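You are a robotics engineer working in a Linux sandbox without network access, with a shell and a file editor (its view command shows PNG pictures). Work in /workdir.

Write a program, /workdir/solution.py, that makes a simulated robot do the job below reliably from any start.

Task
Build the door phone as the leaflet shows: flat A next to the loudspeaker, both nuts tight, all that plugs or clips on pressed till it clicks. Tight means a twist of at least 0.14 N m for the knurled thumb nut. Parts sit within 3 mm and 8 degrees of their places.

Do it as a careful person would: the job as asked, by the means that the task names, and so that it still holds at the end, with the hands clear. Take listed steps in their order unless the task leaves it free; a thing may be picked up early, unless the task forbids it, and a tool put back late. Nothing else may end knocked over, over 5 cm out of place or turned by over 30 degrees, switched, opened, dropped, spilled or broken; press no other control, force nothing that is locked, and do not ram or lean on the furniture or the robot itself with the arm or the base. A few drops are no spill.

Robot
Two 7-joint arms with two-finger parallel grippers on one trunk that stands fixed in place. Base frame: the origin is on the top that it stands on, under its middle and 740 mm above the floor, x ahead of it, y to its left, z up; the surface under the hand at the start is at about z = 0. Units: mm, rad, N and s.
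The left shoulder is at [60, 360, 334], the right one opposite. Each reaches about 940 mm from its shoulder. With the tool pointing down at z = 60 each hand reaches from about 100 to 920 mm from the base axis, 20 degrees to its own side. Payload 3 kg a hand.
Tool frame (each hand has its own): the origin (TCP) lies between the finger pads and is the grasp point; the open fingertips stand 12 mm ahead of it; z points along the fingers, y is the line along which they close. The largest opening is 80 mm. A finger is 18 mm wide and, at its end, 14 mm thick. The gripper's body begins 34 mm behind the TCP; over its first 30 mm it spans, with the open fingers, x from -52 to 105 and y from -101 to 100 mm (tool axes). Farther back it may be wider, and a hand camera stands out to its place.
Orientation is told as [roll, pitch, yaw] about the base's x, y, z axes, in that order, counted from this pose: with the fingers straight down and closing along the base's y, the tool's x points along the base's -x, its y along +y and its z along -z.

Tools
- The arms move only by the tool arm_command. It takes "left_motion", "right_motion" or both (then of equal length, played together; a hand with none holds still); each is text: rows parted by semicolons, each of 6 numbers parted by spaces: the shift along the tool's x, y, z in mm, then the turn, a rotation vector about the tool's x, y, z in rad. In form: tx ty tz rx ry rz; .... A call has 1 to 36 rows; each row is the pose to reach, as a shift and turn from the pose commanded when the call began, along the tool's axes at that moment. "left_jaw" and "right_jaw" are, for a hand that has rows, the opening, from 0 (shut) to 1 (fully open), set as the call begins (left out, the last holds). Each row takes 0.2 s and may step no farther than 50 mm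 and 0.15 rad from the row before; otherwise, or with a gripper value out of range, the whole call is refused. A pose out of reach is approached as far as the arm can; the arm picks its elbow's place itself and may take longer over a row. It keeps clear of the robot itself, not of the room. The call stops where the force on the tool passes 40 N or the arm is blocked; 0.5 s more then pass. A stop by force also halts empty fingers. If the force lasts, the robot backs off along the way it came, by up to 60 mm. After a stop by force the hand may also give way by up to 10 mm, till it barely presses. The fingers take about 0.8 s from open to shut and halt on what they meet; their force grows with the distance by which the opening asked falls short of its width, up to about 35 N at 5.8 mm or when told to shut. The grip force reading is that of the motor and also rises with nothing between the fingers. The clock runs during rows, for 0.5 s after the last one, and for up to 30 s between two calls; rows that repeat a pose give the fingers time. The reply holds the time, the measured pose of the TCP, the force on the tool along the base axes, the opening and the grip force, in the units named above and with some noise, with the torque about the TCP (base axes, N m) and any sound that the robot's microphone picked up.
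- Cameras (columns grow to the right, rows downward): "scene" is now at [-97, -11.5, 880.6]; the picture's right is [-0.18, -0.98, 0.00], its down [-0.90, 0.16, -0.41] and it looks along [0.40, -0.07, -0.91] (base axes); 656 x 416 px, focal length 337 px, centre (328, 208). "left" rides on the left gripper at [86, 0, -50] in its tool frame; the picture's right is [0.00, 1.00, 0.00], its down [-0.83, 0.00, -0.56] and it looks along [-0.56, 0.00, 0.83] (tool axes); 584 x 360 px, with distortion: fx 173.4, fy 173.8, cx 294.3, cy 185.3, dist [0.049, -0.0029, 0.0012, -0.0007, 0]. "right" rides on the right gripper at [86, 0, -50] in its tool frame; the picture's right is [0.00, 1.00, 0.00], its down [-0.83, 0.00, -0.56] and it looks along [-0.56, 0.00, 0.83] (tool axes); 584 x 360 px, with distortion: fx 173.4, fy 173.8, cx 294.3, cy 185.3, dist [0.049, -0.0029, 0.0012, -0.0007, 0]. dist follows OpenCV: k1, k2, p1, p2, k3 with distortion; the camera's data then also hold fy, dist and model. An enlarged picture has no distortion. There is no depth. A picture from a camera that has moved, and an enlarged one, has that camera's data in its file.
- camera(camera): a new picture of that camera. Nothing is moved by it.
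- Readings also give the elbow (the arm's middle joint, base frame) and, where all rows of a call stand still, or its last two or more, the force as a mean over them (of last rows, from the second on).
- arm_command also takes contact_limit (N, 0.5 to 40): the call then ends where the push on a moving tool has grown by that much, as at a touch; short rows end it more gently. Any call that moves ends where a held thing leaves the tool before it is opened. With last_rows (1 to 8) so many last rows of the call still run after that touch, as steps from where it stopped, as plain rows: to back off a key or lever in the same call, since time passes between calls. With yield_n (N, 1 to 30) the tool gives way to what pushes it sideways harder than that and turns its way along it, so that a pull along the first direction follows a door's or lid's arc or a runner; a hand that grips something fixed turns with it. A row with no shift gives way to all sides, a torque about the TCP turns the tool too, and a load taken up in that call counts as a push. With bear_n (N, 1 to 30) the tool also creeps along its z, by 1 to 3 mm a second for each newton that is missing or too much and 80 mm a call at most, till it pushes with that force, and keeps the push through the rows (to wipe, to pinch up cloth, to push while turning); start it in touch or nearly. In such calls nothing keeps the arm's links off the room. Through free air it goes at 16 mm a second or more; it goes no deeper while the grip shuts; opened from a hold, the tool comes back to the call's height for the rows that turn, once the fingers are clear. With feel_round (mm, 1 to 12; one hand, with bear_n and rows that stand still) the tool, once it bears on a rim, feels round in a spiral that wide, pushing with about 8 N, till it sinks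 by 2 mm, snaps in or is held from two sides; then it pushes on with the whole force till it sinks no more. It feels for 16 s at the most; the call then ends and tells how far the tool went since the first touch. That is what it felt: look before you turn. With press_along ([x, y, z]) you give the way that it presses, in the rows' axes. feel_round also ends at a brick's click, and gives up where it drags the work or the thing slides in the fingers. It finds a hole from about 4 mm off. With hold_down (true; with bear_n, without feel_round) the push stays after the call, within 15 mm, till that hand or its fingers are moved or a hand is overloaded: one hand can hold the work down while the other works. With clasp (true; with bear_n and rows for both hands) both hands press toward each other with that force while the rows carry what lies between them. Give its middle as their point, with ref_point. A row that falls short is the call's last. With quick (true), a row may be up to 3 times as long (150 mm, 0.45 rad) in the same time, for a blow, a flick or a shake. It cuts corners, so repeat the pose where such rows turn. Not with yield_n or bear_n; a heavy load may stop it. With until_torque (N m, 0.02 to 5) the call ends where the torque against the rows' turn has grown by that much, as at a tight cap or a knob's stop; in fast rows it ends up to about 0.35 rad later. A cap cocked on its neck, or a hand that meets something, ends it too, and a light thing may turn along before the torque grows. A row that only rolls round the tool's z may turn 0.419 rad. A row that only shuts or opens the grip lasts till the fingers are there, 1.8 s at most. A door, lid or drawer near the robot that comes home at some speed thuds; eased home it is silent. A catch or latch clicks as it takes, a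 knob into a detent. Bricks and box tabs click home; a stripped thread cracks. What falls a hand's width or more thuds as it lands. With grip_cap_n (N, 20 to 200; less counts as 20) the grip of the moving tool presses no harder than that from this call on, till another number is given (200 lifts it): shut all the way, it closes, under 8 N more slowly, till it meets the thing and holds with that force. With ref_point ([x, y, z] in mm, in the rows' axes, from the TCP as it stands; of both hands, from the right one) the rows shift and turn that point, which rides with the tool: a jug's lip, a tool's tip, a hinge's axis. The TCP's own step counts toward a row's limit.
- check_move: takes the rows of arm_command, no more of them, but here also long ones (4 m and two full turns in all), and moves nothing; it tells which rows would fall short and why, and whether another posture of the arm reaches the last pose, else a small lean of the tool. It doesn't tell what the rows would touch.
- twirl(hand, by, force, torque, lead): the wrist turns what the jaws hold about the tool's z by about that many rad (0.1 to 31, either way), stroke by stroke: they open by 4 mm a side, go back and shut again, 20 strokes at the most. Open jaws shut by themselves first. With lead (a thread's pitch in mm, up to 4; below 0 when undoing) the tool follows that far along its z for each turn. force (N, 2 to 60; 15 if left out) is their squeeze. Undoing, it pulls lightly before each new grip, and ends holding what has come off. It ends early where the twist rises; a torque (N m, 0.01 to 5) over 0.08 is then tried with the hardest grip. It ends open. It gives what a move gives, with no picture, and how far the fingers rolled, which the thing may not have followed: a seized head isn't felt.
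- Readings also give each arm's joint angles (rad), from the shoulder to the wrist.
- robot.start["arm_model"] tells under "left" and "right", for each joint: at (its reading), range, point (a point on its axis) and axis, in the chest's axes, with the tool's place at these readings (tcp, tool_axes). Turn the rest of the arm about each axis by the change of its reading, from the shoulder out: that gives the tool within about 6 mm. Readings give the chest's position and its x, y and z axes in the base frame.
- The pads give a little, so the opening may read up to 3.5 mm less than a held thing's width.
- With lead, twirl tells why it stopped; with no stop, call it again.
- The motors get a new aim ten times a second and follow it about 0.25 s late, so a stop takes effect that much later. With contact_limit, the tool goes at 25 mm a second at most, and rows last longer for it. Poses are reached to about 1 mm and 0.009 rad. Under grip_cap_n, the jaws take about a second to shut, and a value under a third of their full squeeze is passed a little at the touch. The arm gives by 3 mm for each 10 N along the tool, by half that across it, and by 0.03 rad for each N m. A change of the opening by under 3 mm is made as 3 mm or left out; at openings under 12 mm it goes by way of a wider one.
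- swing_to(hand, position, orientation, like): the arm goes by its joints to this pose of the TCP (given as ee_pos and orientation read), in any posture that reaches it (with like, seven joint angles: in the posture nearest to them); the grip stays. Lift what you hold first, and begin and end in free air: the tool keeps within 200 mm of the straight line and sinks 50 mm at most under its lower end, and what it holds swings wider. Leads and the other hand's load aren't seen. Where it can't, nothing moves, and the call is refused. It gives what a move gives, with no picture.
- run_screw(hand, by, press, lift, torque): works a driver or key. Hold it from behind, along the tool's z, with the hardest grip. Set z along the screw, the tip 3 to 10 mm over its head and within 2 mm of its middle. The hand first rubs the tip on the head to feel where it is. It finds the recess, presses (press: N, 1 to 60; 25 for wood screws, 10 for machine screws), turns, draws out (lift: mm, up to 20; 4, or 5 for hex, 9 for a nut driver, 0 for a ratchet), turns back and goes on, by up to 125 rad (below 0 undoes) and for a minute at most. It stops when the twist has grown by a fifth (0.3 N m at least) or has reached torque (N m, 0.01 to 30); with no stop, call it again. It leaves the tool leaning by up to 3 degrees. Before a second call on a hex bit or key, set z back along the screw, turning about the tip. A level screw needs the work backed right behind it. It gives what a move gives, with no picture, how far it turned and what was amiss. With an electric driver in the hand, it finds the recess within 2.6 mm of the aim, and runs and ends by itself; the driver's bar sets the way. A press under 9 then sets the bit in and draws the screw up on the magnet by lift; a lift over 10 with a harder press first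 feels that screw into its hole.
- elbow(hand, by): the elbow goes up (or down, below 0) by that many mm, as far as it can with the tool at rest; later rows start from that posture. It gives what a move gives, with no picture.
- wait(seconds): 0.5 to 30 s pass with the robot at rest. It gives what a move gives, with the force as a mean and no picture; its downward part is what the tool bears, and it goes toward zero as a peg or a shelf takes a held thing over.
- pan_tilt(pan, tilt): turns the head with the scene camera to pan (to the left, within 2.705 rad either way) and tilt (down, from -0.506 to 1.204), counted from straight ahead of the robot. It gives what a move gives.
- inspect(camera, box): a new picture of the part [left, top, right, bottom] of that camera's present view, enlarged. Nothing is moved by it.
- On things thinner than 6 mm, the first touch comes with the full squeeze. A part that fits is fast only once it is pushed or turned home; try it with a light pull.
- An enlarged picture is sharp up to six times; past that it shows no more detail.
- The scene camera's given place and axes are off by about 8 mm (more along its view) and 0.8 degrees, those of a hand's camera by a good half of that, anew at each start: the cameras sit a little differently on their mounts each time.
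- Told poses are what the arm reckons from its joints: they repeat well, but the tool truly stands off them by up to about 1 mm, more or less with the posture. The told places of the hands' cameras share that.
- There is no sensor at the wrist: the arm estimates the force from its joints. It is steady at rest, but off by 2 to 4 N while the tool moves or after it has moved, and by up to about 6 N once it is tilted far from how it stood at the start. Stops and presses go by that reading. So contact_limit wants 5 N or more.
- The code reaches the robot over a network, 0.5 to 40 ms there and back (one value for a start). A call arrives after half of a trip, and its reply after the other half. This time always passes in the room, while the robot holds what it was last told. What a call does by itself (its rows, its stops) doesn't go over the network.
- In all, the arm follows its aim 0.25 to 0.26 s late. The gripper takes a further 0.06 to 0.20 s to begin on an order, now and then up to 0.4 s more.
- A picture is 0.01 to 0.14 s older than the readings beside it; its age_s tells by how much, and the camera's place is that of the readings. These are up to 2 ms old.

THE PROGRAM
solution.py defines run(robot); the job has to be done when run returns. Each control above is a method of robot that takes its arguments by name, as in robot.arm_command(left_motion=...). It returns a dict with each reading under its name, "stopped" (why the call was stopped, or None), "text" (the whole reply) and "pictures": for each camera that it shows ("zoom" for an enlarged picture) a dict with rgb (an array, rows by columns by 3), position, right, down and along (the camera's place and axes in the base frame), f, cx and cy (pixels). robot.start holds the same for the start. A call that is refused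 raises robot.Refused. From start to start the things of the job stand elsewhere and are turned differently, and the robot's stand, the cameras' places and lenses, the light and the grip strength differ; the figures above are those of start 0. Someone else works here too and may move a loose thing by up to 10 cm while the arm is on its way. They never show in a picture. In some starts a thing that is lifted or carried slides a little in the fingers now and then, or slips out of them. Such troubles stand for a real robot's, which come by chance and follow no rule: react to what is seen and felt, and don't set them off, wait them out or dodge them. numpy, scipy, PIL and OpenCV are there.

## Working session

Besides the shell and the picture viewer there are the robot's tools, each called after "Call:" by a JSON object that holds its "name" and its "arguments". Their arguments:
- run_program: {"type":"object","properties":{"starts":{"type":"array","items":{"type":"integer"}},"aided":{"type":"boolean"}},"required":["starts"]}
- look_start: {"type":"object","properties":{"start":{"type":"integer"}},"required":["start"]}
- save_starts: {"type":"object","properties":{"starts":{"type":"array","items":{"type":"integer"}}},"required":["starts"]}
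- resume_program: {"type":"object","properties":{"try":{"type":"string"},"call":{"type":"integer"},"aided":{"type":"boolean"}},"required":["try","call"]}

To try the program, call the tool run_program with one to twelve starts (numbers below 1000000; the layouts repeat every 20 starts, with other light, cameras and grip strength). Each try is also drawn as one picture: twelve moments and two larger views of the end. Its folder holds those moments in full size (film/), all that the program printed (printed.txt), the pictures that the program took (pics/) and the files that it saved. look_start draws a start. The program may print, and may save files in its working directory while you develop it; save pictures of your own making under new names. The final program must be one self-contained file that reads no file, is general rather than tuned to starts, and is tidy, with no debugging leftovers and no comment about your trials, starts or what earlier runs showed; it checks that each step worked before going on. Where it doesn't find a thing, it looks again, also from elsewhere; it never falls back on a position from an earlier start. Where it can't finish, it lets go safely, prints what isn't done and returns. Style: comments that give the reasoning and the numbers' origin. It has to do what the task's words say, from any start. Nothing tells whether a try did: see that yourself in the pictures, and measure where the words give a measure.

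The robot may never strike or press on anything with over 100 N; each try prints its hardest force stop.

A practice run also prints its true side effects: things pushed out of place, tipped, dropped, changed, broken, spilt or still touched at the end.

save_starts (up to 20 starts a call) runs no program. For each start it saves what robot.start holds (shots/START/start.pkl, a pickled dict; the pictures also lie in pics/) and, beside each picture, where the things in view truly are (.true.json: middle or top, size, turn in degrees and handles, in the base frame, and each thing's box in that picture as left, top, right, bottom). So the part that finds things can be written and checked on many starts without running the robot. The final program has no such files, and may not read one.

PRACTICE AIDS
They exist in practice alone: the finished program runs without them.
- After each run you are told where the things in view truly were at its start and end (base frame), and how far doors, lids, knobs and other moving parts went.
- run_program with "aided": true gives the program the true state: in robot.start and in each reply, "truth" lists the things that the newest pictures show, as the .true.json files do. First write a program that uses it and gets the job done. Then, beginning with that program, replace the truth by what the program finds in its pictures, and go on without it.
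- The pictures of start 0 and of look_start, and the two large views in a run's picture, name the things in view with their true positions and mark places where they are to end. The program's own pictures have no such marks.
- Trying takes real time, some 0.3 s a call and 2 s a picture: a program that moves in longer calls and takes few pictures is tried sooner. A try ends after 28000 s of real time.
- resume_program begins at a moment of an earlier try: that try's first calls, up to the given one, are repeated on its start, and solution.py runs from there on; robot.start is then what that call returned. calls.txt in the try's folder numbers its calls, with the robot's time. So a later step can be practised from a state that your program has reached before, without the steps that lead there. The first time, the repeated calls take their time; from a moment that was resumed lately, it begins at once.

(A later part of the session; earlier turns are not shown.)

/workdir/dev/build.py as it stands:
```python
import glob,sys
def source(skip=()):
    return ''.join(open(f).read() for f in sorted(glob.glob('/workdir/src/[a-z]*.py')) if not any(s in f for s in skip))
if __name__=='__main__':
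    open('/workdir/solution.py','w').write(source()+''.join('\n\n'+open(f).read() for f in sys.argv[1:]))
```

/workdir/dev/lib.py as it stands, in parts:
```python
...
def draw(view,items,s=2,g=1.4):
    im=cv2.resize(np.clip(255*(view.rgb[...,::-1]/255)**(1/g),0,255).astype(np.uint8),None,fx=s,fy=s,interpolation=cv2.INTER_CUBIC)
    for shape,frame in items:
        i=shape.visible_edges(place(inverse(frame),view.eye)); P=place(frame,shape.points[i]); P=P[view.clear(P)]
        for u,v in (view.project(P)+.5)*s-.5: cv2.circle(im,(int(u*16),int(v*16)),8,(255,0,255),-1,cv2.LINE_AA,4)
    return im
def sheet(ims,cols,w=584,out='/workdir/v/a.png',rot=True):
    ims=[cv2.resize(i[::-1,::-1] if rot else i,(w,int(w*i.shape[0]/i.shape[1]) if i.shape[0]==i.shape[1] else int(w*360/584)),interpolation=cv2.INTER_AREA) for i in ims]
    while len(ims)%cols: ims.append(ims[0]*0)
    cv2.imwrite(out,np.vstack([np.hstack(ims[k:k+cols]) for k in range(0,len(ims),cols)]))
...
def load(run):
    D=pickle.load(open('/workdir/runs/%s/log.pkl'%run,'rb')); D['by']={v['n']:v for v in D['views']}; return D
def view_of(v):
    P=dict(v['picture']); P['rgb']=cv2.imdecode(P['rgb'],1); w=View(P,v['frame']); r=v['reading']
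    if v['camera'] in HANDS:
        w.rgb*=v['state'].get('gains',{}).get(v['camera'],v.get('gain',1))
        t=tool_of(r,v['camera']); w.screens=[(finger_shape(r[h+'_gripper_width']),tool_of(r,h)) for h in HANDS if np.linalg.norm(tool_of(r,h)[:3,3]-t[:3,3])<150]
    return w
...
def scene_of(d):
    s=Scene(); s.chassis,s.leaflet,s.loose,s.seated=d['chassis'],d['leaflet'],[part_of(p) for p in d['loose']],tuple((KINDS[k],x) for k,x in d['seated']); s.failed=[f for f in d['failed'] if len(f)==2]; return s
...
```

Call:
{"name": "run_program", "arguments": {"starts": [119,120,121,122,123,124,125,126], "aided": true}}

```text
start 119: the program ran to its end; ended at 1348 s after 1011 calls; force stops 0; side effects: none; picture: runs/044_start119/film.png
truly, at the start (base frame, mm): round loudspeaker middle [320.0, 270.0, 17.0], turned -90.0 degrees; red name plate middle [276.0, -221.0, 22.0], turned 148.0 degrees; yellow name plate middle [397.0, -171.0, 22.0], turned -5.0 degrees; teal name plate middle [411.0, -86.0, 22.0], turned 163.0 degrees; door phone cover middle [475.0, 80.0, 24.0], turned -90.0 degrees; camera module middle [216.0, 113.0, 15.0], turned 178.0 degrees; fob reader middle [267.0, 274.0, 19.0], turned -22.0 degrees; steel bell push middle [411.0, 109.0, 16.0], turned 11.0 degrees; steel bell push middle [411.0, -318.0, 7.0], turned -47.0 degrees; knurled thumb nut middle [401.0, -30.0, 17.0], turned 121.0 degrees; knurled thumb nut middle [435.0, -180.0, 17.0], turned -90.0 degrees; lens bezel middle [400.0, -223.0, 15.0], turned -2.0 degrees; rain hood middle [390.0, 381.0, 35.0], turned 156.0 degrees; door phone leaflet middle [633.0, 80.0, 133.0], turned -90.0 degrees; green job board middle [390.0, 80.0, 9.0], turned -90.0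 degrees; door phone chassis middle [340.0, 80.0, 30.0], turned -90.0 degrees
truly, at the end (base frame, mm): round loudspeaker middle [340.0, 128.0, 27.0], turned 135.0 degrees; red name plate middle [350.0, 88.0, 33.0], turned -90.0 degrees; yellow name plate middle [350.0, 55.0, 33.0], turned -90.0 degrees; teal name plate middle [349.0, 24.0, 33.0], turned -90.0 degrees; door phone cover middle [475.0, 80.0, 24.0], turned -90.0 degrees; camera module middle [340.0, 170.0, 35.0], turned -90.0 degrees; fob reader middle [341.0, -12.0, 30.0], turned -90.0 degrees; steel bell push middle [325.0, 56.0, 33.0], turned 145.0 degrees; steel bell push middle [325.0, 88.0, 34.0], turned 6.0 degrees; steel bell push middle [325.0, 24.0, 33.0], turned -42.0 degrees; knurled thumb nut middle [401.0, -30.0, 17.0], turned 121.0 degrees; knurled thumb nut middle [435.0, -180.0, 17.0], turned -90.0 degrees; lens bezel middle [400.0, -223.0, 15.0], turned -2.0 degrees; rain hood middle [390.0, 381.0, 35.0], turned 156.0 degrees
fob reader: the fob reader slipped out of the fingers
bell push: the bell push slipped out of the fingers
bell push: the bell push isn't where it seemed to be
bell push: the bell push isn't where it seemed to be
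bell push: the bell push isn't where it seemed to be
bell push: the bell push can't be found
bell push: the bell push isn't where it seemed to be
bell push: the bell push can't be found
bell push: the bell push can't be found
bell push: the bell push can't be found
bell push: the bell push can't be found
bell push: the bell push can't be found
bell push: the bell push isn't where it seemed to be
bell push: the bell push can't be found
bell push: the bell push can't be found
bell push: the bell push can't be found
bell push: the bell push can't be found
bell push: the bell push can't be found
bell push: the bell push can't be found
bell push: the bell push can't be found
bell push: the bell push can't be found
Stopped: gave up on the bell push.
Not built in: bell push, cover, thumb nut, thumb nut, lens bezel, rain hood.

start 120: the program ran to its end; ended at 1228 s after 612 calls; force stops 0; side effects: none; picture: runs/044_start120/film.png
truly, at the start (base frame, mm): round loudspeaker middle [256.0, 124.0, 17.0], turned 19.0 degrees; red name plate middle [303.0, -411.0, 22.0], turned -109.0 degrees; teal name plate middle [369.0, -93.0, 22.0], turned -175.0 degrees; door phone cover middle [425.0, -70.0, 24.0], turned -90.0 degrees; camera module middle [164.0, 95.0, 15.0], turned 136.0 degrees; fob reader middle [159.0, 175.0, 10.0], turned 102.0 degrees; steel bell push middle [352.0, -262.0, 16.0], turned 127.0 degrees; steel bell push middle [391.0, -353.0, 16.0], turned -91.0 degrees; knurled thumb nut middle [366.0, -192.0, 17.0], turned 179.0 degrees; knurled thumb nut middle [380.0, -313.0, 17.0], turned -34.0 degrees; lens bezel middle [304.0, -495.0, 6.0], turned 120.0 degrees; rain hood middle [383.0, 243.0, 35.0], turned -55.0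 degrees; door phone leaflet middle [583.0, -70.0, 133.0], turned -90.0 degrees; green job board middle [340.0, -70.0, 9.0], turned -90.0 degrees; door phone chassis middle [290.0, -70.0, 30.0], turned -90.0 degrees
truly, at the end (base frame, mm): red name plate middle [299.0, -62.0, 33.0], turned -90.0 degrees; yellow name plate middle [299.0, -94.0, 33.0], turned -90.0 degrees; teal name plate middle [299.0, -126.0, 33.0], turned -90.0 degrees; door phone cover middle [290.0, -70.0, 28.0], turned -90.0 degrees; steel bell push middle [275.0, -94.0, 33.0], turned 12.0 degrees; steel bell push middle [275.0, -62.0, 33.0], turned -29.0 degrees; steel bell push middle [274.0, -126.0, 33.0], turned -44.0 degrees; knurled thumb nut middle [290.0, -192.0, 50.0], turned -96.0 degrees; knurled thumb nut middle [291.0, 52.0, 50.0], turned 167.0 degrees; lens bezel middle [290.0, 20.0, 49.0], turned -120.0 degrees; rain hood middle [291.0, 39.0, 39.0], turned -90.0 degrees
The door phone is built.

start 121: the program ran to its end; ended at 1561 s after 1055 calls; force stops 0; side effects: none; picture: runs/044_start121/film.png
truly, at the start (base frame, mm): round loudspeaker middle [320.0, 270.0, 17.0], turned -90.0 degrees; red name plate middle [336.0, -202.0, 22.0], turned -28.0 degrees; yellow name plate middle [427.0, -336.0, 13.0], turned 26.0 degrees; teal name plate middle [455.0, -83.0, 22.0], turned 127.0 degrees; door phone cover middle [475.0, 80.0, 24.0], turned -90.0 degrees; camera module middle [222.0, 193.0, 15.0], turned 39.0 degrees; fob reader middle [213.0, 269.0, 10.0], turned 74.0 degrees; steel bell push middle [324.0, -128.0, 15.0], turned -73.0 degrees; steel bell push middle [361.0, -328.0, 7.0], turned 142.0 degrees; steel bell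 push middle [381.0, -242.0, 16.0], turned -71.0 degrees; knurled thumb nut middle [414.0, -4.0, 17.0], turned -54.0 degrees; knurled thumb nut middle [435.0, -180.0, 17.0], turned -90.0 degrees; lens bezel middle [334.0, -279.0, 15.0], turned -150.0 degrees; rain hood middle [524.0, 363.0, 33.0], turned -89.0 degrees; door phone leaflet middle [633.0, 80.0, 133.0], turned -90.0 degrees; green job board middle [390.0, 80.0, 9.0], turned -90.0 degrees
truly, at the end (base frame, mm): round loudspeaker middle [341.0, 130.0, 27.0], turned 0.0 degrees; red name plate middle [350.0, 90.0, 33.0], turned -90.0 degrees; yellow name plate middle [351.0, 57.0, 33.0], turned -91.0 degrees; teal name plate middle [350.0, 26.0, 33.0], turned -90.0 degrees; door phone cover middle [475.0, 81.0, 24.0], turned -90.0 degrees; camera module middle [341.0, 171.0, 35.0], turned -90.0 degrees; fob reader middle [341.0, -11.0, 30.0], turned -90.0 degrees; steel bell push middle [319.0, 45.0, 32.0], turned -16.0 degrees; steel bell push middle [332.0, 72.0, 29.0], turned 168.0 degrees; steel bell push middle [326.0, 25.0, 33.0], turned -44.0 degrees; knurled thumb nut middle [414.0, -3.0, 17.0], turned -54.0 degrees; knurled thumb nut middle [435.0, -179.0, 17.0], turned -90.0 degrees; lens bezel middle [334.0, -278.0, 15.0], turned -150.0 degrees; rain hood middle [524.0, 363.0, 33.0], turned -89.0 degrees
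bell push: the bell push slipped out of the fingers
bell push: the bell push slipped out of the fingers
bell push: the bell push doesn't sit right
bell push: the bell push isn't where it seemed to be
bell push: the bell push isn't where it seemed to be
bell push: the bell push can't be found
bell push: the bell push isn't where it seemed to be
bell push: the bell push isn't where it seemed to be
bell push: the bell push isn't where it seemed to be
bell push: the left arm finds no way to [-119.  -59.   86.]
bell push: the bell push isn't where it seemed to be
bell push: the bell push isn't where it seemed to be
bell push: the bell push can't be found
bell push: the bell push isn't where it seemed to be
bell push: the bell push can't be found
bell push: the bell push isn't where it seemed to be
bell push: the bell push isn't where it seemed to be
bell push: the bell push isn't where it seemed to be
bell push: the bell push can't be found
bell push: the bell push can't be found
bell push: the bell push can't be found
Stopped: gave up on the bell push.
Not built in: bell push, bell push, cover, thumb nut, thumb nut, lens bezel, rain hood.

start 122: the program ran to its end; ended at 1062 s after 780 calls; force stops 0; side effects: none; picture: runs/044_start122/film.png
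truly, at the start (base frame, mm): round loudspeaker middle [298.0, 78.0, 17.0], turned 97.0 degrees; red name plate middle [358.0, -526.0, 13.0], turned 70.0 degrees; yellow name plate middle [312.0, -467.0, 22.0], turned 40.0 degrees; teal name plate middle [255.0, -310.0, 23.0], turned -90.0 degrees; door phone cover middle [408.0, -88.0, 24.0], turned -97.0 degrees; camera module middle [213.0, 101.0, 24.0], turned 31.0 degrees; fob reader middle [212.0, -46.0, 19.0], turned -44.0 degrees; steel bell push middle [268.0, -339.0, 16.0], turned 94.0 degrees; steel bell push middle [372.0, -405.0, 16.0], turned -68.0 degrees; steel bell push middle [227.0, -472.0, 16.0], turned 13.0 degrees; knurled thumb nut middle [419.0, -282.0, 17.0], turned -178.0 degrees; knurled thumb nut middle [353.0, -360.0, 17.0], turned -92.0 degrees; lens bezel middle [255.0, -536.0, 6.0], turned 62.0 degrees; rain hood middle [357.0, 200.0, 35.0], turned 22.0 degrees; door phone leaflet middle [583.0, -120.0, 133.0], turned -90.0 degrees
truly, at the end (base frame, mm): round loudspeaker middle [290.0, -72.0, 27.0], turned 105.0 degrees; red name plate middle [299.0, -112.0, 33.0], turned -90.0 degrees; yellow name plate middle [299.0, -144.0, 33.0], turned -89.0 degrees; teal name plate middle [349.0, -138.0, 22.0], turned -87.0 degrees; door phone cover middle [408.0, -88.0, 24.0], turned -97.0 degrees; camera module middle [290.0, -30.0, 35.0], turned -90.0 degrees; fob reader middle [290.0, -212.0, 30.0], turned -90.0 degrees; steel bell push middle [267.0, -339.0, 16.0], turned -177.0 degrees; steel bell push middle [373.0, -405.0, 16.0], turned 13.0 degrees; steel bell push middle [227.0, -471.0, 16.0], turned 86.0 degrees; knurled thumb nut middle [419.0, -282.0, 17.0], turned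 -178.0 degrees; knurled thumb nut middle [353.0, -360.0, 17.0], turned -92.0 degrees; lens bezel middle [255.0, -536.0, 6.0], turned 62.0 degrees; rain hood middle [357.0, 200.0, 35.0], turned 22.0 degrees
loudspeaker: the loudspeaker slipped out of the fingers
name plate C: the name plate C slipped out of the fingers
name plate C: the name plate C looks different each time
name plate C: the name plate C isn't where it seemed to be
name plate C: the name plate C isn't where it seemed to be
name plate C: the name plate C isn't where it seemed to be
name plate C: the name plate C can't be found
name plate C: the name plate C isn't where it seemed to be
name plate C: the name plate C isn't where it seemed to be
name plate C: the name plate C can't be found
name plate C: the name plate C can't be found
name plate C: the name plate C can't be found
name plate C: the name plate C can't be found
name plate C: the name plate C can't be found
name plate C: the name plate C can't be found
name plate C: the name plate C can't be found
name plate C: the name plate C can't be found
name plate C: the name plate C can't be found
name plate C: the name plate C can't be found
name plate C: the name plate C can't be found
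name plate C: the name plate C can't be found
Stopped: gave up on the name plate C.
Not built in: name plate C, bell push, bell push, bell push, cover, thumb nut, thumb nut, lens bezel, rain hood.

start 123: the program ran to its end; ended at 1318 s after 745 calls; force stops 0; side effects: none; picture: runs/044_start123/film.png
truly, at the start (base frame, mm): round loudspeaker middle [362.0, 66.0, 17.0], turned -93.0 degrees; red name plate middle [301.0, -347.0, 22.0], turned -143.0 degrees; yellow name plate middle [251.0, -409.0, 22.0], turned -11.0 degrees; teal name plate middle [329.0, -240.0, 22.0], turned -129.0 degrees; door phone cover middle [425.0, -70.0, 24.0], turned -90.0 degrees; camera module middle [179.0, 161.0, 15.0], turned 9.0 degrees; fob reader middle [192.0, 107.0, 13.0], turned 169.0 degrees; steel bell push middle [367.0, -128.0, 15.0], turned 161.0 degrees; steel bell push middle [353.0, -346.0, 15.0], turned 165.0 degrees; steel bell push middle [316.0, -416.0, 15.0], turned 160.0 degrees; knurled thumb nut middle [435.0, -240.0, 17.0], turned 155.0 degrees; knurled thumb nut middle [392.0, -344.0, 17.0], turned -173.0 degrees; lens bezel middle [360.0, -478.0, 6.0], turned -89.0 degrees; rain hood middle [435.0, 206.0, 35.0], turned 79.0 degrees; door phone leaflet middle [583.0, -70.0, 133.0], turned -90.0 degrees; green job board middle [340.0, -70.0, 9.0], turned -90.0 degrees
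truly, at the end (base frame, mm): red name plate middle [299.0, -62.0, 33.0], turned -90.0 degrees; yellow name plate middle [299.0, -94.0, 33.0], turned -89.0 degrees; teal name plate middle [299.0, -126.0, 33.0], turned -89.0 degrees; door phone cover middle [290.0, -70.0, 28.0], turned -90.0 degrees; steel bell push middle [274.0, -126.0, 33.0], turned -15.0 degrees; steel bell push middle [274.0, -62.0, 33.0], turned -121.0 degrees; steel bell push middle [274.0, -94.0, 33.0], turned -15.0 degrees; knurled thumb nut middle [290.0, -192.0, 50.0], turned -39.0 degrees; knurled thumb nut middle [290.0, 52.0, 50.0], turned 89.0 degrees; lens bezel middle [290.0, 20.0, 49.0], turned -13.0 degrees; rain hood middle [290.0, 39.0, 39.0], turned -90.0 degrees
name plate B: the left hand didn't get to [ 247. -409.  150.]
name plate B: the left hand didn't get to [ 247. -409.  150.]
bell push: the bell push slipped out of the fingers
thumb nut: the thumb nut slipped out of the fingers
The door phone is built.

start 124: the program ran to its end; ended at 1166 s after 628 calls; force stops 0; side effects: none; picture: runs/044_start124/film.png
truly, at the start (base frame, mm): round loudspeaker middle [395.0, 110.0, 17.0], turned -96.0 degrees; red name plate middle [336.0, -355.0, 22.0], turned 174.0 degrees; yellow name plate middle [423.0, -475.0, 13.0], turned -79.0 degrees; teal name plate middle [491.0, -241.0, 22.0], turned 68.0 degrees; door phone cover middle [475.0, -70.0, 24.0], turned -90.0 degrees; camera module middle [340.0, 217.0, 24.0], turned -18.0 degrees; fob reader middle [257.0, 51.0, 19.0], turned -89.0 degrees; steel bell push middle [404.0, -245.0, 15.0], turned 123.0 degrees; steel bell push middle [314.0, -424.0, 15.0], turned 40.0 degrees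; steel bell push middle [433.0, -419.0, 15.0], turned -166.0 degrees; knurled thumb nut middle [414.0, -185.0, 17.0], turned -149.0 degrees; knurled thumb nut middle [418.0, -314.0, 17.0], turned -115.0 degrees; lens bezel middle [292.0, -474.0, 6.0], turned -146.0 degrees; rain hood middle [439.0, 208.0, 35.0], turned -144.0 degrees; door phone leaflet middle [633.0, -57.0, 133.0], turned -90.0 degrees; green job board middle [390.0, -70.0, 9.0], turned -90.0 degrees
truly, at the end (base frame, mm): red name plate middle [349.0, -62.0, 33.0], turned -90.0 degrees; yellow name plate middle [349.0, -94.0, 33.0], turned -90.0 degrees; teal name plate middle [349.0, -126.0, 33.0], turned -90.0 degrees; door phone cover middle [340.0, -69.0, 28.0], turned -90.0 degrees; steel bell push middle [324.0, -125.0, 33.0], turned -45.0 degrees; steel bell push middle [324.0, -93.0, 33.0], turned 120.0 degrees; steel bell push middle [324.0, -61.0, 33.0], turned 165.0 degrees; knurled thumb nut middle [339.0, -192.0, 50.0], turned 115.0 degrees; knurled thumb nut middle [340.0, 52.0, 50.0], turned -120.0 degrees; lens bezel middle [340.0, 21.0, 49.0], turned -57.0 degrees; rain hood middle [340.0, 39.0, 39.0], turned -91.0 degrees
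name plate B: the name plate B isn't where it seemed to be
cover: the cover slipped out of the fingers
cover: the cover isn't where it seemed to be
The door phone is built.

start 125: the program ran to its end; ended at 1203 s after 662 calls; force stops 0; side effects: none; picture: runs/044_start125/film.png
truly, at the start (base frame, mm): round loudspeaker middle [320.0, 170.0, 17.0], turned -90.0 degrees; red name plate middle [340.0, -406.0, 7.0], turned -109.0 degrees; yellow name plate middle [288.0, -358.0, 22.0], turned -95.0 degrees; teal name plate middle [392.0, -200.0, 22.0], turned 41.0 degrees; door phone cover middle [475.0, -20.0, 24.0], turned -90.0 degrees; camera module middle [213.0, 31.0, 15.0], turned 21.0 degrees; fob reader middle [244.0, 116.0, 14.0], turned -111.0 degrees; steel bell push middle [413.0, -60.0, 16.0], turned 132.0 degrees; steel bell push middle [383.0, -431.0, 7.0], turned -176.0 degrees; knurled thumb nut middle [404.0, -154.0, 17.0], turned 146.0 degrees; knurled thumb nut middle [414.0, -270.0, 17.0], turned -113.0 degrees; lens bezel middle [289.0, -431.0, 6.0], turned 110.0 degrees; rain hood middle [451.0, 255.0, 35.0], turned -172.0 degrees; door phone leaflet middle [633.0, -20.0, 133.0], turned -90.0 degrees; green job board middle [390.0, -20.0, 9.0], turned -90.0 degrees; door phone chassis middle [340.0, -20.0, 30.0], turned -90.0 degrees
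truly, at the end (base frame, mm): red name plate middle [349.0, -11.0, 33.0], turned -90.0 degrees; yellow name plate middle [349.0, -43.0, 33.0], turned -90.0 degrees; teal name plate middle [349.0, -75.0, 33.0], turned -90.0 degrees; door phone cover middle [340.0, -19.0, 28.0], turned -90.0 degrees; steel bell push middle [324.0, -75.0, 33.0], turned -1.0 degrees; steel bell push middle [325.0, -11.0, 33.0], turned -14.0 degrees; steel bell push middle [325.0, -43.0, 33.0], turned -15.0 degrees; knurled thumb nut middle [340.0, -141.0, 50.0], turned -64.0 degrees; knurled thumb nut middle [341.0, 103.0, 50.0], turned -21.0 degrees; lens bezel middle [341.0, 71.0, 49.0], turned -56.0 degrees; rain hood middle [341.0, 90.0, 39.0], turned -90.0 degrees
fob reader: the fob reader isn't where it seemed to be
bell push: the bell push slipped out of the fingers
The door phone is built.

start 126: the program ran to its end; ended at 1322 s after 768 calls; force stops 0; side effects: none; picture: runs/044_start126/film.png
truly, at the start (base frame, mm): round loudspeaker middle [312.0, 256.0, 17.0], turned -173.0 degrees; red name plate middle [408.0, -333.0, 13.0], turned 90.0 degrees; yellow name plate middle [423.0, -298.0, 13.0], turned 160.0 degrees; teal name plate middle [412.0, -44.0, 22.0], turned -94.0 degrees; door phone cover middle [475.0, 80.0, 24.0], turned -90.0 degrees; camera module middle [239.0, 341.0, 17.0], turned -82.0 degrees; fob reader middle [212.0, 181.0, 10.0], turned -153.0 degrees; steel bell push middle [402.0, 142.0, 16.0], turned 133.0 degrees; steel bell push middle [277.0, -334.0, 7.0], turned 43.0 degrees; steel bell push middle [292.0, -247.0, 16.0], turned 136.0 degrees; knurled thumb nut middle [464.0, -100.0, 17.0], turned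 145.0 degrees; knurled thumb nut middle [449.0, -173.0, 17.0], turned -147.0 degrees; lens bezel middle [333.0, -241.0, 15.0], turned -13.0 degrees; rain hood middle [438.0, 386.0, 35.0], turned -157.0 degrees; door phone leaflet middle [633.0, 80.0, 133.0], turned -90.0 degrees; green job board middle [390.0, 80.0, 9.0], turned -90.0 degrees
truly, at the end (base frame, mm): red name plate middle [349.0, 89.0, 33.0], turned -90.0 degrees; yellow name plate middle [349.0, 57.0, 33.0], turned -90.0 degrees; teal name plate middle [349.0, 26.0, 33.0], turned -90.0 degrees; door phone cover middle [340.0, 82.0, 28.0], turned -90.0 degrees; steel bell push middle [325.0, 57.0, 33.0], turned -167.0 degrees; steel bell push middle [325.0, 25.0, 33.0], turned 148.0 degrees; steel bell push middle [325.0, 89.0, 33.0], turned -14.0 degrees; knurled thumb nut middle [340.0, -41.0, 50.0], turned 14.0 degrees; knurled thumb nut middle [341.0, 203.0, 50.0], turned 85.0 degrees; lens bezel middle [341.0, 172.0, 49.0], turned -42.0 degrees; rain hood middle [341.0, 190.0, 39.0], turned -90.0 degrees
camera module: the camera module slipped out of the fingers
fob reader: the fob reader isn't where it seemed to be
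name plate A: the name plate A slipped out of the fingers
bell push: the bell push slipped out of the fingers
The door phone is built.
```

```bash
cd /workdir; grep -n "DROP\|PLAN" runs/044_start*/log.txt | cut -c1-220; grep -n -A42 "DROP bell" runs/044_start119/log.txt | cut -c1-200
```

```text
runs/044_start119/log.txt:1:   0    0 PLAN drops {'fob reader2': 4, 'name plate C5': 9, 'bell push8': 8, 'cover9': 7}
runs/044_start119/log.txt:39: 135  188 DROP fob reader [340. -21.  74.]
runs/044_start119/log.txt:159: 409  520 DROP bell push [325.  87.  89.]
runs/044_start120/log.txt:1:   0    0 PLAN drops {'name plate C5': 6, 'cover9': 5, 'rain hood13': 7}
runs/044_start120/log.txt:249: 601 1211 DROP rain hood [290.  51.  61.]
runs/044_start121/log.txt:1:   0    0 PLAN drops {'fob reader2': 9, 'bell push6': 3, 'bell push7': 9, 'cover9': 6}
runs/044_start121/log.txt:108: 286  401 DROP bell push [ 441. -102.  150.]
runs/044_start121/log.txt:144: 369  513 DROP bell push [324.  57. 150.]
runs/044_start122/log.txt:1:   0    0 PLAN drops {'loudspeaker1': 2, 'name plate C5': 3, 'bell push7': 5, 'cover9': 7, 'thumb nut10': 9, 'thumb nut11': 6, 'lens bezel12': 2, 'rain hood13': 9}
runs/044_start122/log.txt:25:  95  153 DROP loudspeaker [298. 103. 150.]
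runs/044_start122/log.txt:95: 256  355 DROP name plate C [ 299. -155.  150.]
runs/044_start123/log.txt:1:   0    0 PLAN drops {'bell push7': 6, 'cover9': 5, 'thumb nut11': 2}
runs/044_start123/log.txt:159: 390  518 DROP bell push [ 335. -184.  159.]
runs/044_start123/log.txt:255: 618  997 DROP thumb nut [ 435. -240.  150.]
runs/044_start124/log.txt:1:   0    0 PLAN drops {'name plate A3': 8, 'cover9': 2}
runs/044_start124/log.txt:165: 409  557 DROP cover [440. -70.  97.]
runs/044_start125/log.txt:1:   0    0 PLAN drops {'camera module0': 8, 'bell push8': 4, 'cover9': 8, 'thumb nut10': 5}
runs/044_start125/log.txt:168: 427  579 DROP bell push [ 479. -229.   63.]
runs/044_start126/log.txt:1:   0    0 PLAN drops {'camera module0': 4, 'loudspeaker1': 9, 'name plate A3': 4, 'bell push8': 2, 'cover9': 7}
runs/044_start126/log.txt:9:  70  116 DROP camera module [335. -87. 340.]
runs/044_start126/log.txt:93: 285  397 DROP name plate A [350.  89.  80.]
runs/044_start126/log.txt:194: 509  679 DROP bell push [ 289. -251.  149.]
159: 409  520 DROP bell push [325.  87.  89.]
160-bell push: the bell push slipped out of the fingers
161- 412  525 == hunt  (793s)
162- 431  537 survey: missing ['bell push'] low []
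163- 437  549 == take bell push (827s)
164- 441  558 look l True False 0.47 [-24.5 -39.7   6.5] moved 0.0 err[-349.5  -63.7  -26.5] tilt 90/0
165-bell push: the bell push isn't where it seemed to be
166- 441  558 == hunt  (835s)
167- 459  570 survey: missing ['bell push'] low []
168- 473  596 survey: missing [] low [('bell push', 0.31)]
169- 473  596 == take bell push (888s)
170- 477  604 look l True False 0.31 [332.2 207.9  15.8] moved 0.0 err[  7.2 151.9 -17.2] tilt 89/0
171-bell push: the bell push isn't where it seemed to be
172- 477  604 == hunt  (895s)
173- 495  613 survey: missing ['bell push'] low []
174- 510  642 survey: missing [] low [('bell push', 0.33)]
175- 510  642 == take bell push (946s)
176- 515  654 look r True False 0.33 [323.2  94.9  35.3] moved 0.0 err[-1.8  6.9  1.3] tilt 35/0
177-bell push: the bell push isn't where it seemed to be
178- 515  654 == hunt  (958s)
179- 534  667 survey: missing ['bell push'] low []
180- 548  692 survey: missing ['bell push'] low []
181-bell push: the bell push can't be found
182- 548  692 == hunt  (1009s)
183- 564  708 survey: missing ['bell push'] low []
184- 578  735 survey: missing [] low [('bell push', 0.36)]
185- 578  735 == take bell push (1062s)
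186- 583  752 look r True False 0.36 [340.9 203.9  36.5] moved 0.0 err[ 15.9 147.9   3.5] tilt 144/0
187-bell push: the bell push isn't where it seemed to be
188- 583  752 == hunt  (1081s)
189- 600  761 survey: missing ['bell push'] low []
190- 614  794 survey: missing ['bell push'] low []
191-bell push: the bell push can't be found
192- 614  794 == hunt  (1144s)
193- 630  808 survey: missing ['bell push'] low []
194- 644  834 survey: missing ['bell push'] low []
195-bell push: the bell push can't be found
196- 644  834 == hunt  (1197s)
197- 660  849 survey: missing ['bell push'] low []
198- 674  876 survey: missing ['bell push'] low []
199-bell push: the bell push can't be found
200- 674  876 == hunt  (1249s)
201- 690  890 survey: missing ['bell push'] low []
```

```bash
cd /workdir && grep -n -A48 "DROP name" runs/044_start122/log.txt | cut -c1-200; echo; grep -n -A75 "DROP bell" runs/044_start121/log.txt | cut -c1-180 | grep -v "chassis\|REFUSED" | head -90
```

```text
95: 256  355 DROP name plate C [ 299. -155.  150.]
96- 257  357 > arm_c l [ 298.8 -155.1  149.8] F [ 0.4 -2.2 -0.2] heard: thud
97-name plate C: the name plate C slipped out of the fingers
98- 259  360 == hunt  (587s)
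99- 262  367 == take name plate C (592s)
100- 267  378 look r True True 0.50 [ 343.7 -138.2   23.1] moved 5.4 err[-5.3 -0.2  1.1] tilt 43/90 yaw -85/-87
101- 273  398 look l True True 0.70 [ 349.  -136.6   21.9] moved 5.6 err[ 0.   1.4 -0.1] tilt 89/90 yaw -86/-87
102- 278  408 look r True True 0.51 [ 340.8 -138.    23.5] moved 8.5 err[-8.2 -0.   1.5] tilt 38/90 yaw -86/-87
103- 284  421 look l True True 0.70 [ 349.1 -136.7   21.9] moved 8.5 err[ 0.1  1.3 -0.1] tilt 90/90 yaw -86/-87
104- 289  430 look r True True 0.48 [ 348.4 -137.8   21.9] moved 1.3 err[-0.6  0.2 -0.1] tilt 90/90 yaw -86/-87
105-name plate C: the name plate C looks different each time
106- 289  430 == take name plate C (659s)
107- 294  435 look r True True 0.48 [ 348.4 -137.7   21.9] moved 0.1 err[-0.6  0.3 -0.1] tilt 90/90 yaw -86/-87
108- 296  437 look r False False 0.48 [ 348.4 -137.7   21.9] moved 0.0 err[-0.6  0.3 -0.1] tilt 90/90 yaw -86/-87
109-name plate C: the name plate C isn't where it seemed to be
110- 296  437 == hunt  (667s)
111- 299  444 == take name plate C (673s)
112- 302  453 look r True True 0.48 [ 348.4 -137.7   21.9] moved 0.7 err[-0.6  0.3 -0.1] tilt 90/90 yaw -86/-87
113- 304  455 look r False False 0.48 [ 348.4 -137.7   21.9] moved 0.0 err[-0.6  0.3 -0.1] tilt 90/90 yaw -86/-87
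114-name plate C: the name plate C isn't where it seemed to be
115- 304  455 == hunt  (686s)
116- 307  462 == take name plate C (692s)
117- 310  489 look r True True 0.48 [ 348.3 -137.7   21.9] moved 0.7 err[-0.7  0.3 -0.1] tilt 90/90 yaw -86/-87
118- 312  492 look r False False 0.48 [ 348.3 -137.7   21.9] moved 0.0 err[-0.7  0.3 -0.1] tilt 90/90 yaw -86/-87
119-name plate C: the name plate C isn't where it seemed to be
120- 312  492 == hunt  (736s)
121- 331  508 survey: missing ['name plate C'] low []
122- 345  527 survey: missing ['name plate C'] low []
123-name plate C: the name plate C can't be found
124- 345  527 == hunt  (776s)
125- 360  535 survey: missing ['name plate C'] low []
126- 374  556 survey: missing [] low [('name plate C', 0.35)]
127- 374  556 == take name plate C (810s)
128- 378  582 look r True True 0.48 [ 348.3 -138.    21.9] moved 0.9 err[-0.7 -0.  -0.1] tilt 90/90 yaw -86/-87
129- 381  587 look r False False 0.48 [ 348.3 -138.    21.9] moved 0.0 err[-0.7 -0.  -0.1] tilt 90/90 yaw -86/-87
130-name plate C: the name plate C isn't where it seemed to be
131- 381  587 == hunt  (861s)
132- 398  598 survey: missing ['name plate C'] low []
133- 412  639 survey: missing [] low [('name plate C', 0.31)]
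134- 412  639 == take name plate C (935s)
135- 416  654 look l True True 0.59 [ 298.2 -172.6   31.5] moved 0.9 err[-50.8 -34.6   9.5] tilt 95/90 yaw 85/-87
136- 418  658 look l False False 0.59 [ 298.2 -172.6   31.5] moved 0.0 err[-50.8 -34.6   9.5] tilt 95/90 yaw 85/-87
137-name plate C: the name plate C isn't where it seemed to be
138- 418  658 == hunt  (961s)
139- 436  671 survey: missing ['name plate C'] low []
140- 450  690 survey: missing ['name plate C'] low []
141-name plate C: the name plate C can't be found
142- 450  690 == hunt  (999s)
143- 465  698 survey: missing ['name plate C'] low []

108: 286  401 DROP bell push [ 441. -102.  150.]
109- 287  403 > arm_c l [ 440.1 -101.7  149.7] F [ 0.4 -1.2  0.6] heard: thud
110-bell push: the bell push slipped out of the fingers
111- 289  406 == take bell push (648s)
112- 294  412 look l True True 0.58 [ 382.3 -242.4   15.5] moved 0.7 err[ 1.3  0.6 -0.5] tilt 89/90
113- 297  415 look l False True 0.55 [ 382.5 -242.5   15.5] moved 0.2 err[ 1.5  0.5 -0.5] tilt 89/90
114- 300  420 gripped l w11.6/13 open +12.0 lean 0/90 [-8.25  0.    6.5 ]
115- 303  422 hold 0.78 change [-0.16 -0.31  0.23 -0.    0.   -0.  ] err[ 0.9  0.5 -0.6] tilt 90/90
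116- 303  422 == hand_over bell push (666s)
117- 306  426 hold 0.82 change [-0.3   1.11 -0.22 -0.   -0.    0.  ] err[ 0.3  0.1 -0.9] tilt 51/52
118- 308  429 hold 0.83 change [-0.25  0.05  0.07 -0.   -0.    0.  ] err[ 0.5  0.3 -0.9] tilt 51/52
119- 314  436 gripped r w11.6/13 open +10.0 lean 50/0 [ 6.   -0.   30.75]
120- 317  439 hold 0.79 change [-0.22 -0.22  0.13 -0.    0.    0.  ] err[-0.8  0.5 -0.1] tilt 50/52
121- 317  439 == seat_part bell push (690s)
123- 323  449 hold 0.83 change [0.99 0.91 0.17 0.   0.   0.  ] err[-0.1 -0.5 -0.4] tilt 0/2
125- 327  453 hold 0.83 change [ 0.1  -0.5   0.44 -0.    0.    0.  ] err[-0.4  0.1 -0.4] tilt 0/2
127- 330  457 > arm_c r [320.9  27.2  50.8] F [-0.4 -0.5  1.7] stopped in row 3 (right hand): TOUCH, as far along as the tool got
128- 334  462 > arm_c r [321.2  26.9  49.1] F [-1.8 -6.6 22.8] heard: snap
129- 334  462 pressed 33.0 F [-1.8 -5.2 21.5] left -0.1
130- 335  463 inserted True [ 0.25 -0.07 -0.15] miss [ 0.7 -0. ] [-0.4  0.4] [ 0.5 -0.7] [-0.   0.2]
132- 338  466 SITS True 0.72 [-0.34 -0.24  0.83] err[-0.6  0.4  0.7] tilt 1/0
133- 338  466 == take bell push (739s)
134- 344  478 look l True True 0.58 [ 360.9 -328.     6.5] moved 0.5 err[-0.1  0.  -0.5] tilt 89/90
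135- 346  479 look l False True 0.60 [ 360.8 -327.9    6.6] moved 0.2 err[-0.2  0.1 -0.4] tilt 89/90
136- 349  485 gripped l w11.6/13 open +12.0 lean 0/90 [-8.25  0.    6.5 ]
137- 352  487 hold 0.93 change [-0.13  0.57 -0.31 -0.   -0.   -0.  ] err[-0.   0.5  0.4] tilt 90/90
138- 352  487 == hand_over bell push (759s)
139- 355  492 hold 0.85 change [-0.86  0.03 -0.35  0.   -0.    0.  ] err[ 0.1  0.8 -0.7] tilt 52/52
140- 357  495 hold 0.86 change [ 0.03 -0.   -0.14  0.   -0.    0.  ] err[-0.1  0.4 -0.8] tilt 51/51
141- 363  503 gripped r w11.3/13 open +10.0 lean 49/0 [ 0.   -0.   31.75]
142- 367  507 hold 0.73 change [ 0.56 -0.46  0.   -0.   -0.    0.  ] err[-0.2  0.9 -0.4] tilt 49/51
143- 367  507 == seat_part bell push (785s)
144: 369  513 DROP bell push [324.  57. 150.]
145- 370  515 > arm_c r [324.5  57.4 150. ] F [ 1.3 -2.5 -0.1] heard: thud
146-bell push: the bell push slipped out of the fingers
147- 372  518 == hunt  (795s)
148- 391  532 survey: missing ['bell push'] low [('bell push', 0.48)]
149- 391  532 == take bell push (818s)
150- 396  544 look l True True 0.55 [440.7 -99.5  15.5] moved 1.9 err[ 0.7  0.5 -0.5] tilt 89/90
151- 399  547 look l False True 0.58 [440.4 -99.1  15.7] moved 0.5 err[ 0.4  0.9 -0.3] tilt 89/90
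152- 402  553 gripped l w11.3/13 open +12.0 lean 0/90 [-8.25  0.    6.5 ]
153- 405  555 hold 0.92 change [ 0.58 -0.25 -0.06  0.    0.    0.  ] err[0.7 0.1 0.2] tilt 89/90
154- 405  555 == hand_over bell push (844s)
155- 408  561 hold 0.84 change [ 1.43  0.29 -0.78 -0.    0.04 -0.  ] err[ 0.7 -0.5  0.2] tilt 53/54
156- 410  564 hold 0.84 change [-0.17 -0.02 -0.11  0.   -0.   -0.  ] err[0.7 0.5 0.1] tilt 53/54
157- 416  572 gripped r w11.6/13 open +10.0 lean 53/0 [ 6.    0.   31.75]
158- 420  576 hold 0.78 change [-0.39 -0.06 -0.02 -0.   -0.   -0.  ] err[-0.3  1.   0.5] tilt 53/54
159- 420  576 == seat_part bell push (871s)
160- 424  585 hold 0.75 change [ 1.06  0.55 -0.61 -0.   -0.    0.  ] err[-0.1 -0.4  0.3] tilt 0/1
162- 428  589 hold 0.78 change [ 0.59  0.03 -0.05 -0.   -0.04  0.  ] err[ 0.  -0.5 -0.2] tilt 2/2
164- 429  590 > arm_c r [319.1  59.7  66.1] F [-0.2 -1.2  2.5] stopped in row 2 (right hand): TOUCH, as far along as the tool got
165- 434  597 pressed 12.0 F [-2.5 -4.5 11.1] left 12.0
166- 436  606 > arm_c r [313.2  47.8  51.6] F [ 0.  -1.6  1.9] the right tool went since the first touch: [-6.6, -10.5, -11.3] / stopped in row 4 (right hand): it sank and bears ag
167- 444  617 pressed 33.0 F [-7.6 -8.1 33.5] left -0.7
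168- 445  619 inserted True [ -6.05 -12.55  -0.73] miss [ 0.2 -0.5] [-0.   0.1] [ 0.3 -0.6] [-0.3 -0.3]
169- 447  622 == press_home  (978s)
170- 453  630 > arm_c r [325.1  56.7  57.4] F [ 2.  -1.3  0.7] stopped in row 11 (right hand): TOUCH, as far along as the tool got
171- 459  639 pressed 33.0 F [-4.6 -4.6 33.9] left -0.5
172- 461  641 == press_home  (1014s)
173- 472  656 pressed 33.0 F [-4.8 -4.  31.8] left -0.3
175- 475  658 SITS False 0.19 [-0.89 -0.13  0.5 ] err[ 6.2 13.   0.9] tilt 2/0
176-bell push: the bell push doesn't sit right
177- 475  658 == take bell push (1047s)
178- 479  668 look r True False 0.19 [325.2  58.   32.9] moved 0.0 err[ 6.2 13.   0.9] tilt 2/0
179-bell push: the bell push isn't where it seemed to be
180- 479  668 == hunt  (1056s)
181- 498  683 survey: missing ['bell push', 'bell push'] low []
182- 504  696 == take bell push (1092s)
183- 508  706 look l True False 0.47 [-23.8 -40.1   6.5] moved 0.0 err[-342.8  -85.1  -25.5] tilt 90/0
184-bell push: the bell push isn't where it seemed to be
185- 508  706 == hunt  (1101s)
186- 526  720 survey: missing ['bell push', 'bell push'] low []
187- 540  745 survey: missing ['bell push', 'bell push'] low []
188-bell push: the bell push can't be found
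189- 540  745 == hunt  (1157s)
190- 555  756 survey: missing ['bell push', 'bell push'] low []
191- 569  782 survey: missing ['bell push'] low [('bell push', 0.34)]
192- 569  782 == hunt  (1208s)
193- 585  798 survey: missing ['bell push', 'bell push'] low []
194- 599  840 survey: missing ['bell push'] low [('bell push', 0.37)]
195- 599  840 == take bell push (1288s)
196- 603  854 look l True False 0.37 [325.8  74.   36.5] moved 0.0 err[-6.2  2.   7.5] tilt 36/57
197-bell push: the bell push isn't where it seemed to be
198- 603  854 == hunt  (1301s)
199- 621  867 survey: missing ['bell push', 'bell push'] low []
200- 634  892 survey: missing ['bell push'] low [('bell push', 0.32)]
201- 634  892 == take bell push (1353s)
202- 638  927 look r True False 0.32 [344.2 206.1  37.7] moved 0.0 err[ 12.2 134.1   8.7] tilt 146/57
203-bell push: the bell push isn't where it seemed to be
204- 638  927 == hunt  (1404s)
```

```bash
cd /workdir/dev && cat > t37.py <<'EOF'
# t37.py RUN:n ... : raw views (with the believed loose parts drawn when suffixed +)
from lib import *
ims=[];C={}
for a in sys.argv[1:]:
    run,n=a.split(':'); D=C.get(run) or C.setdefault(run,load(run)); v=D['by'][int(n.rstrip('+'))]; w=view_of(v); sc=scene_of(v['state'])
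    ims.append(draw(w,[(p.kind.shape,p.frame) for p in sc.loose]*a.endswith('+'),1,1.2))
sheet(ims,3,520,rot=False)
EOF
python3 t37.py 044_start119:414 044_start119:515 044_start121:374 044_start121:428 044_start121:479 044_start121:603 044_start122:273 044_start122:294+ 044_start122:296+
```

```text
Traceback (most recent call last):
  File "/workdir/dev/t37.py", line 5, in <module>
    run,n=a.split(':'); D=C.get(run) or C.setdefault(run,load(run)); v=D['by'][int(n.rstrip('+'))]; w=view_of(v); sc=scene_of(v['state'])
                                                                       ~~~~~~~^^^^^^^^^^^^^^^^^^^^
KeyError: 414
```

View /workdir/v/a.png

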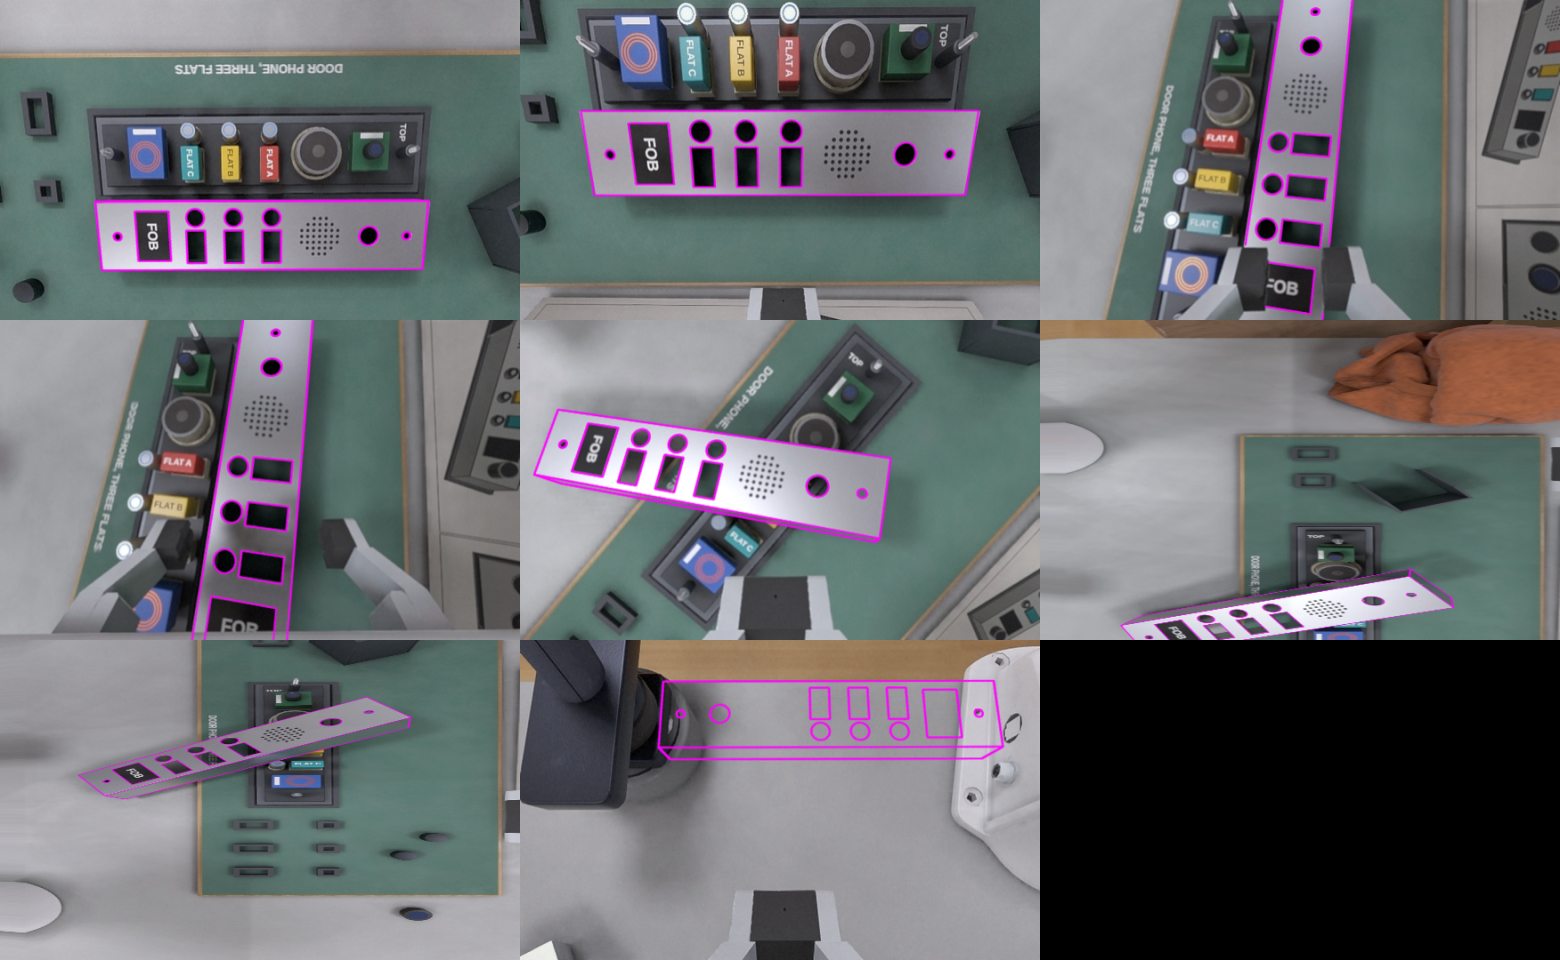

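```bash
cd /workdir/dev && sed -i "s/v=D\['by'\]\[int(n.rstrip('+'))\]/v=min(D['views'],key=lambda v:abs(v['n']-int(n.rstrip('+'))-.1)); print(v['n'],end=' ')/" t37.py && python3 t37.py 044_start119:415 044_start119:515 044_start121:375 044_start121:428 044_start121:479 044_start121:603 044_start122:273 044_start122:294+ 044_start122:296+
```

```text
415 515 375 428 479 603 273 294 296 
```

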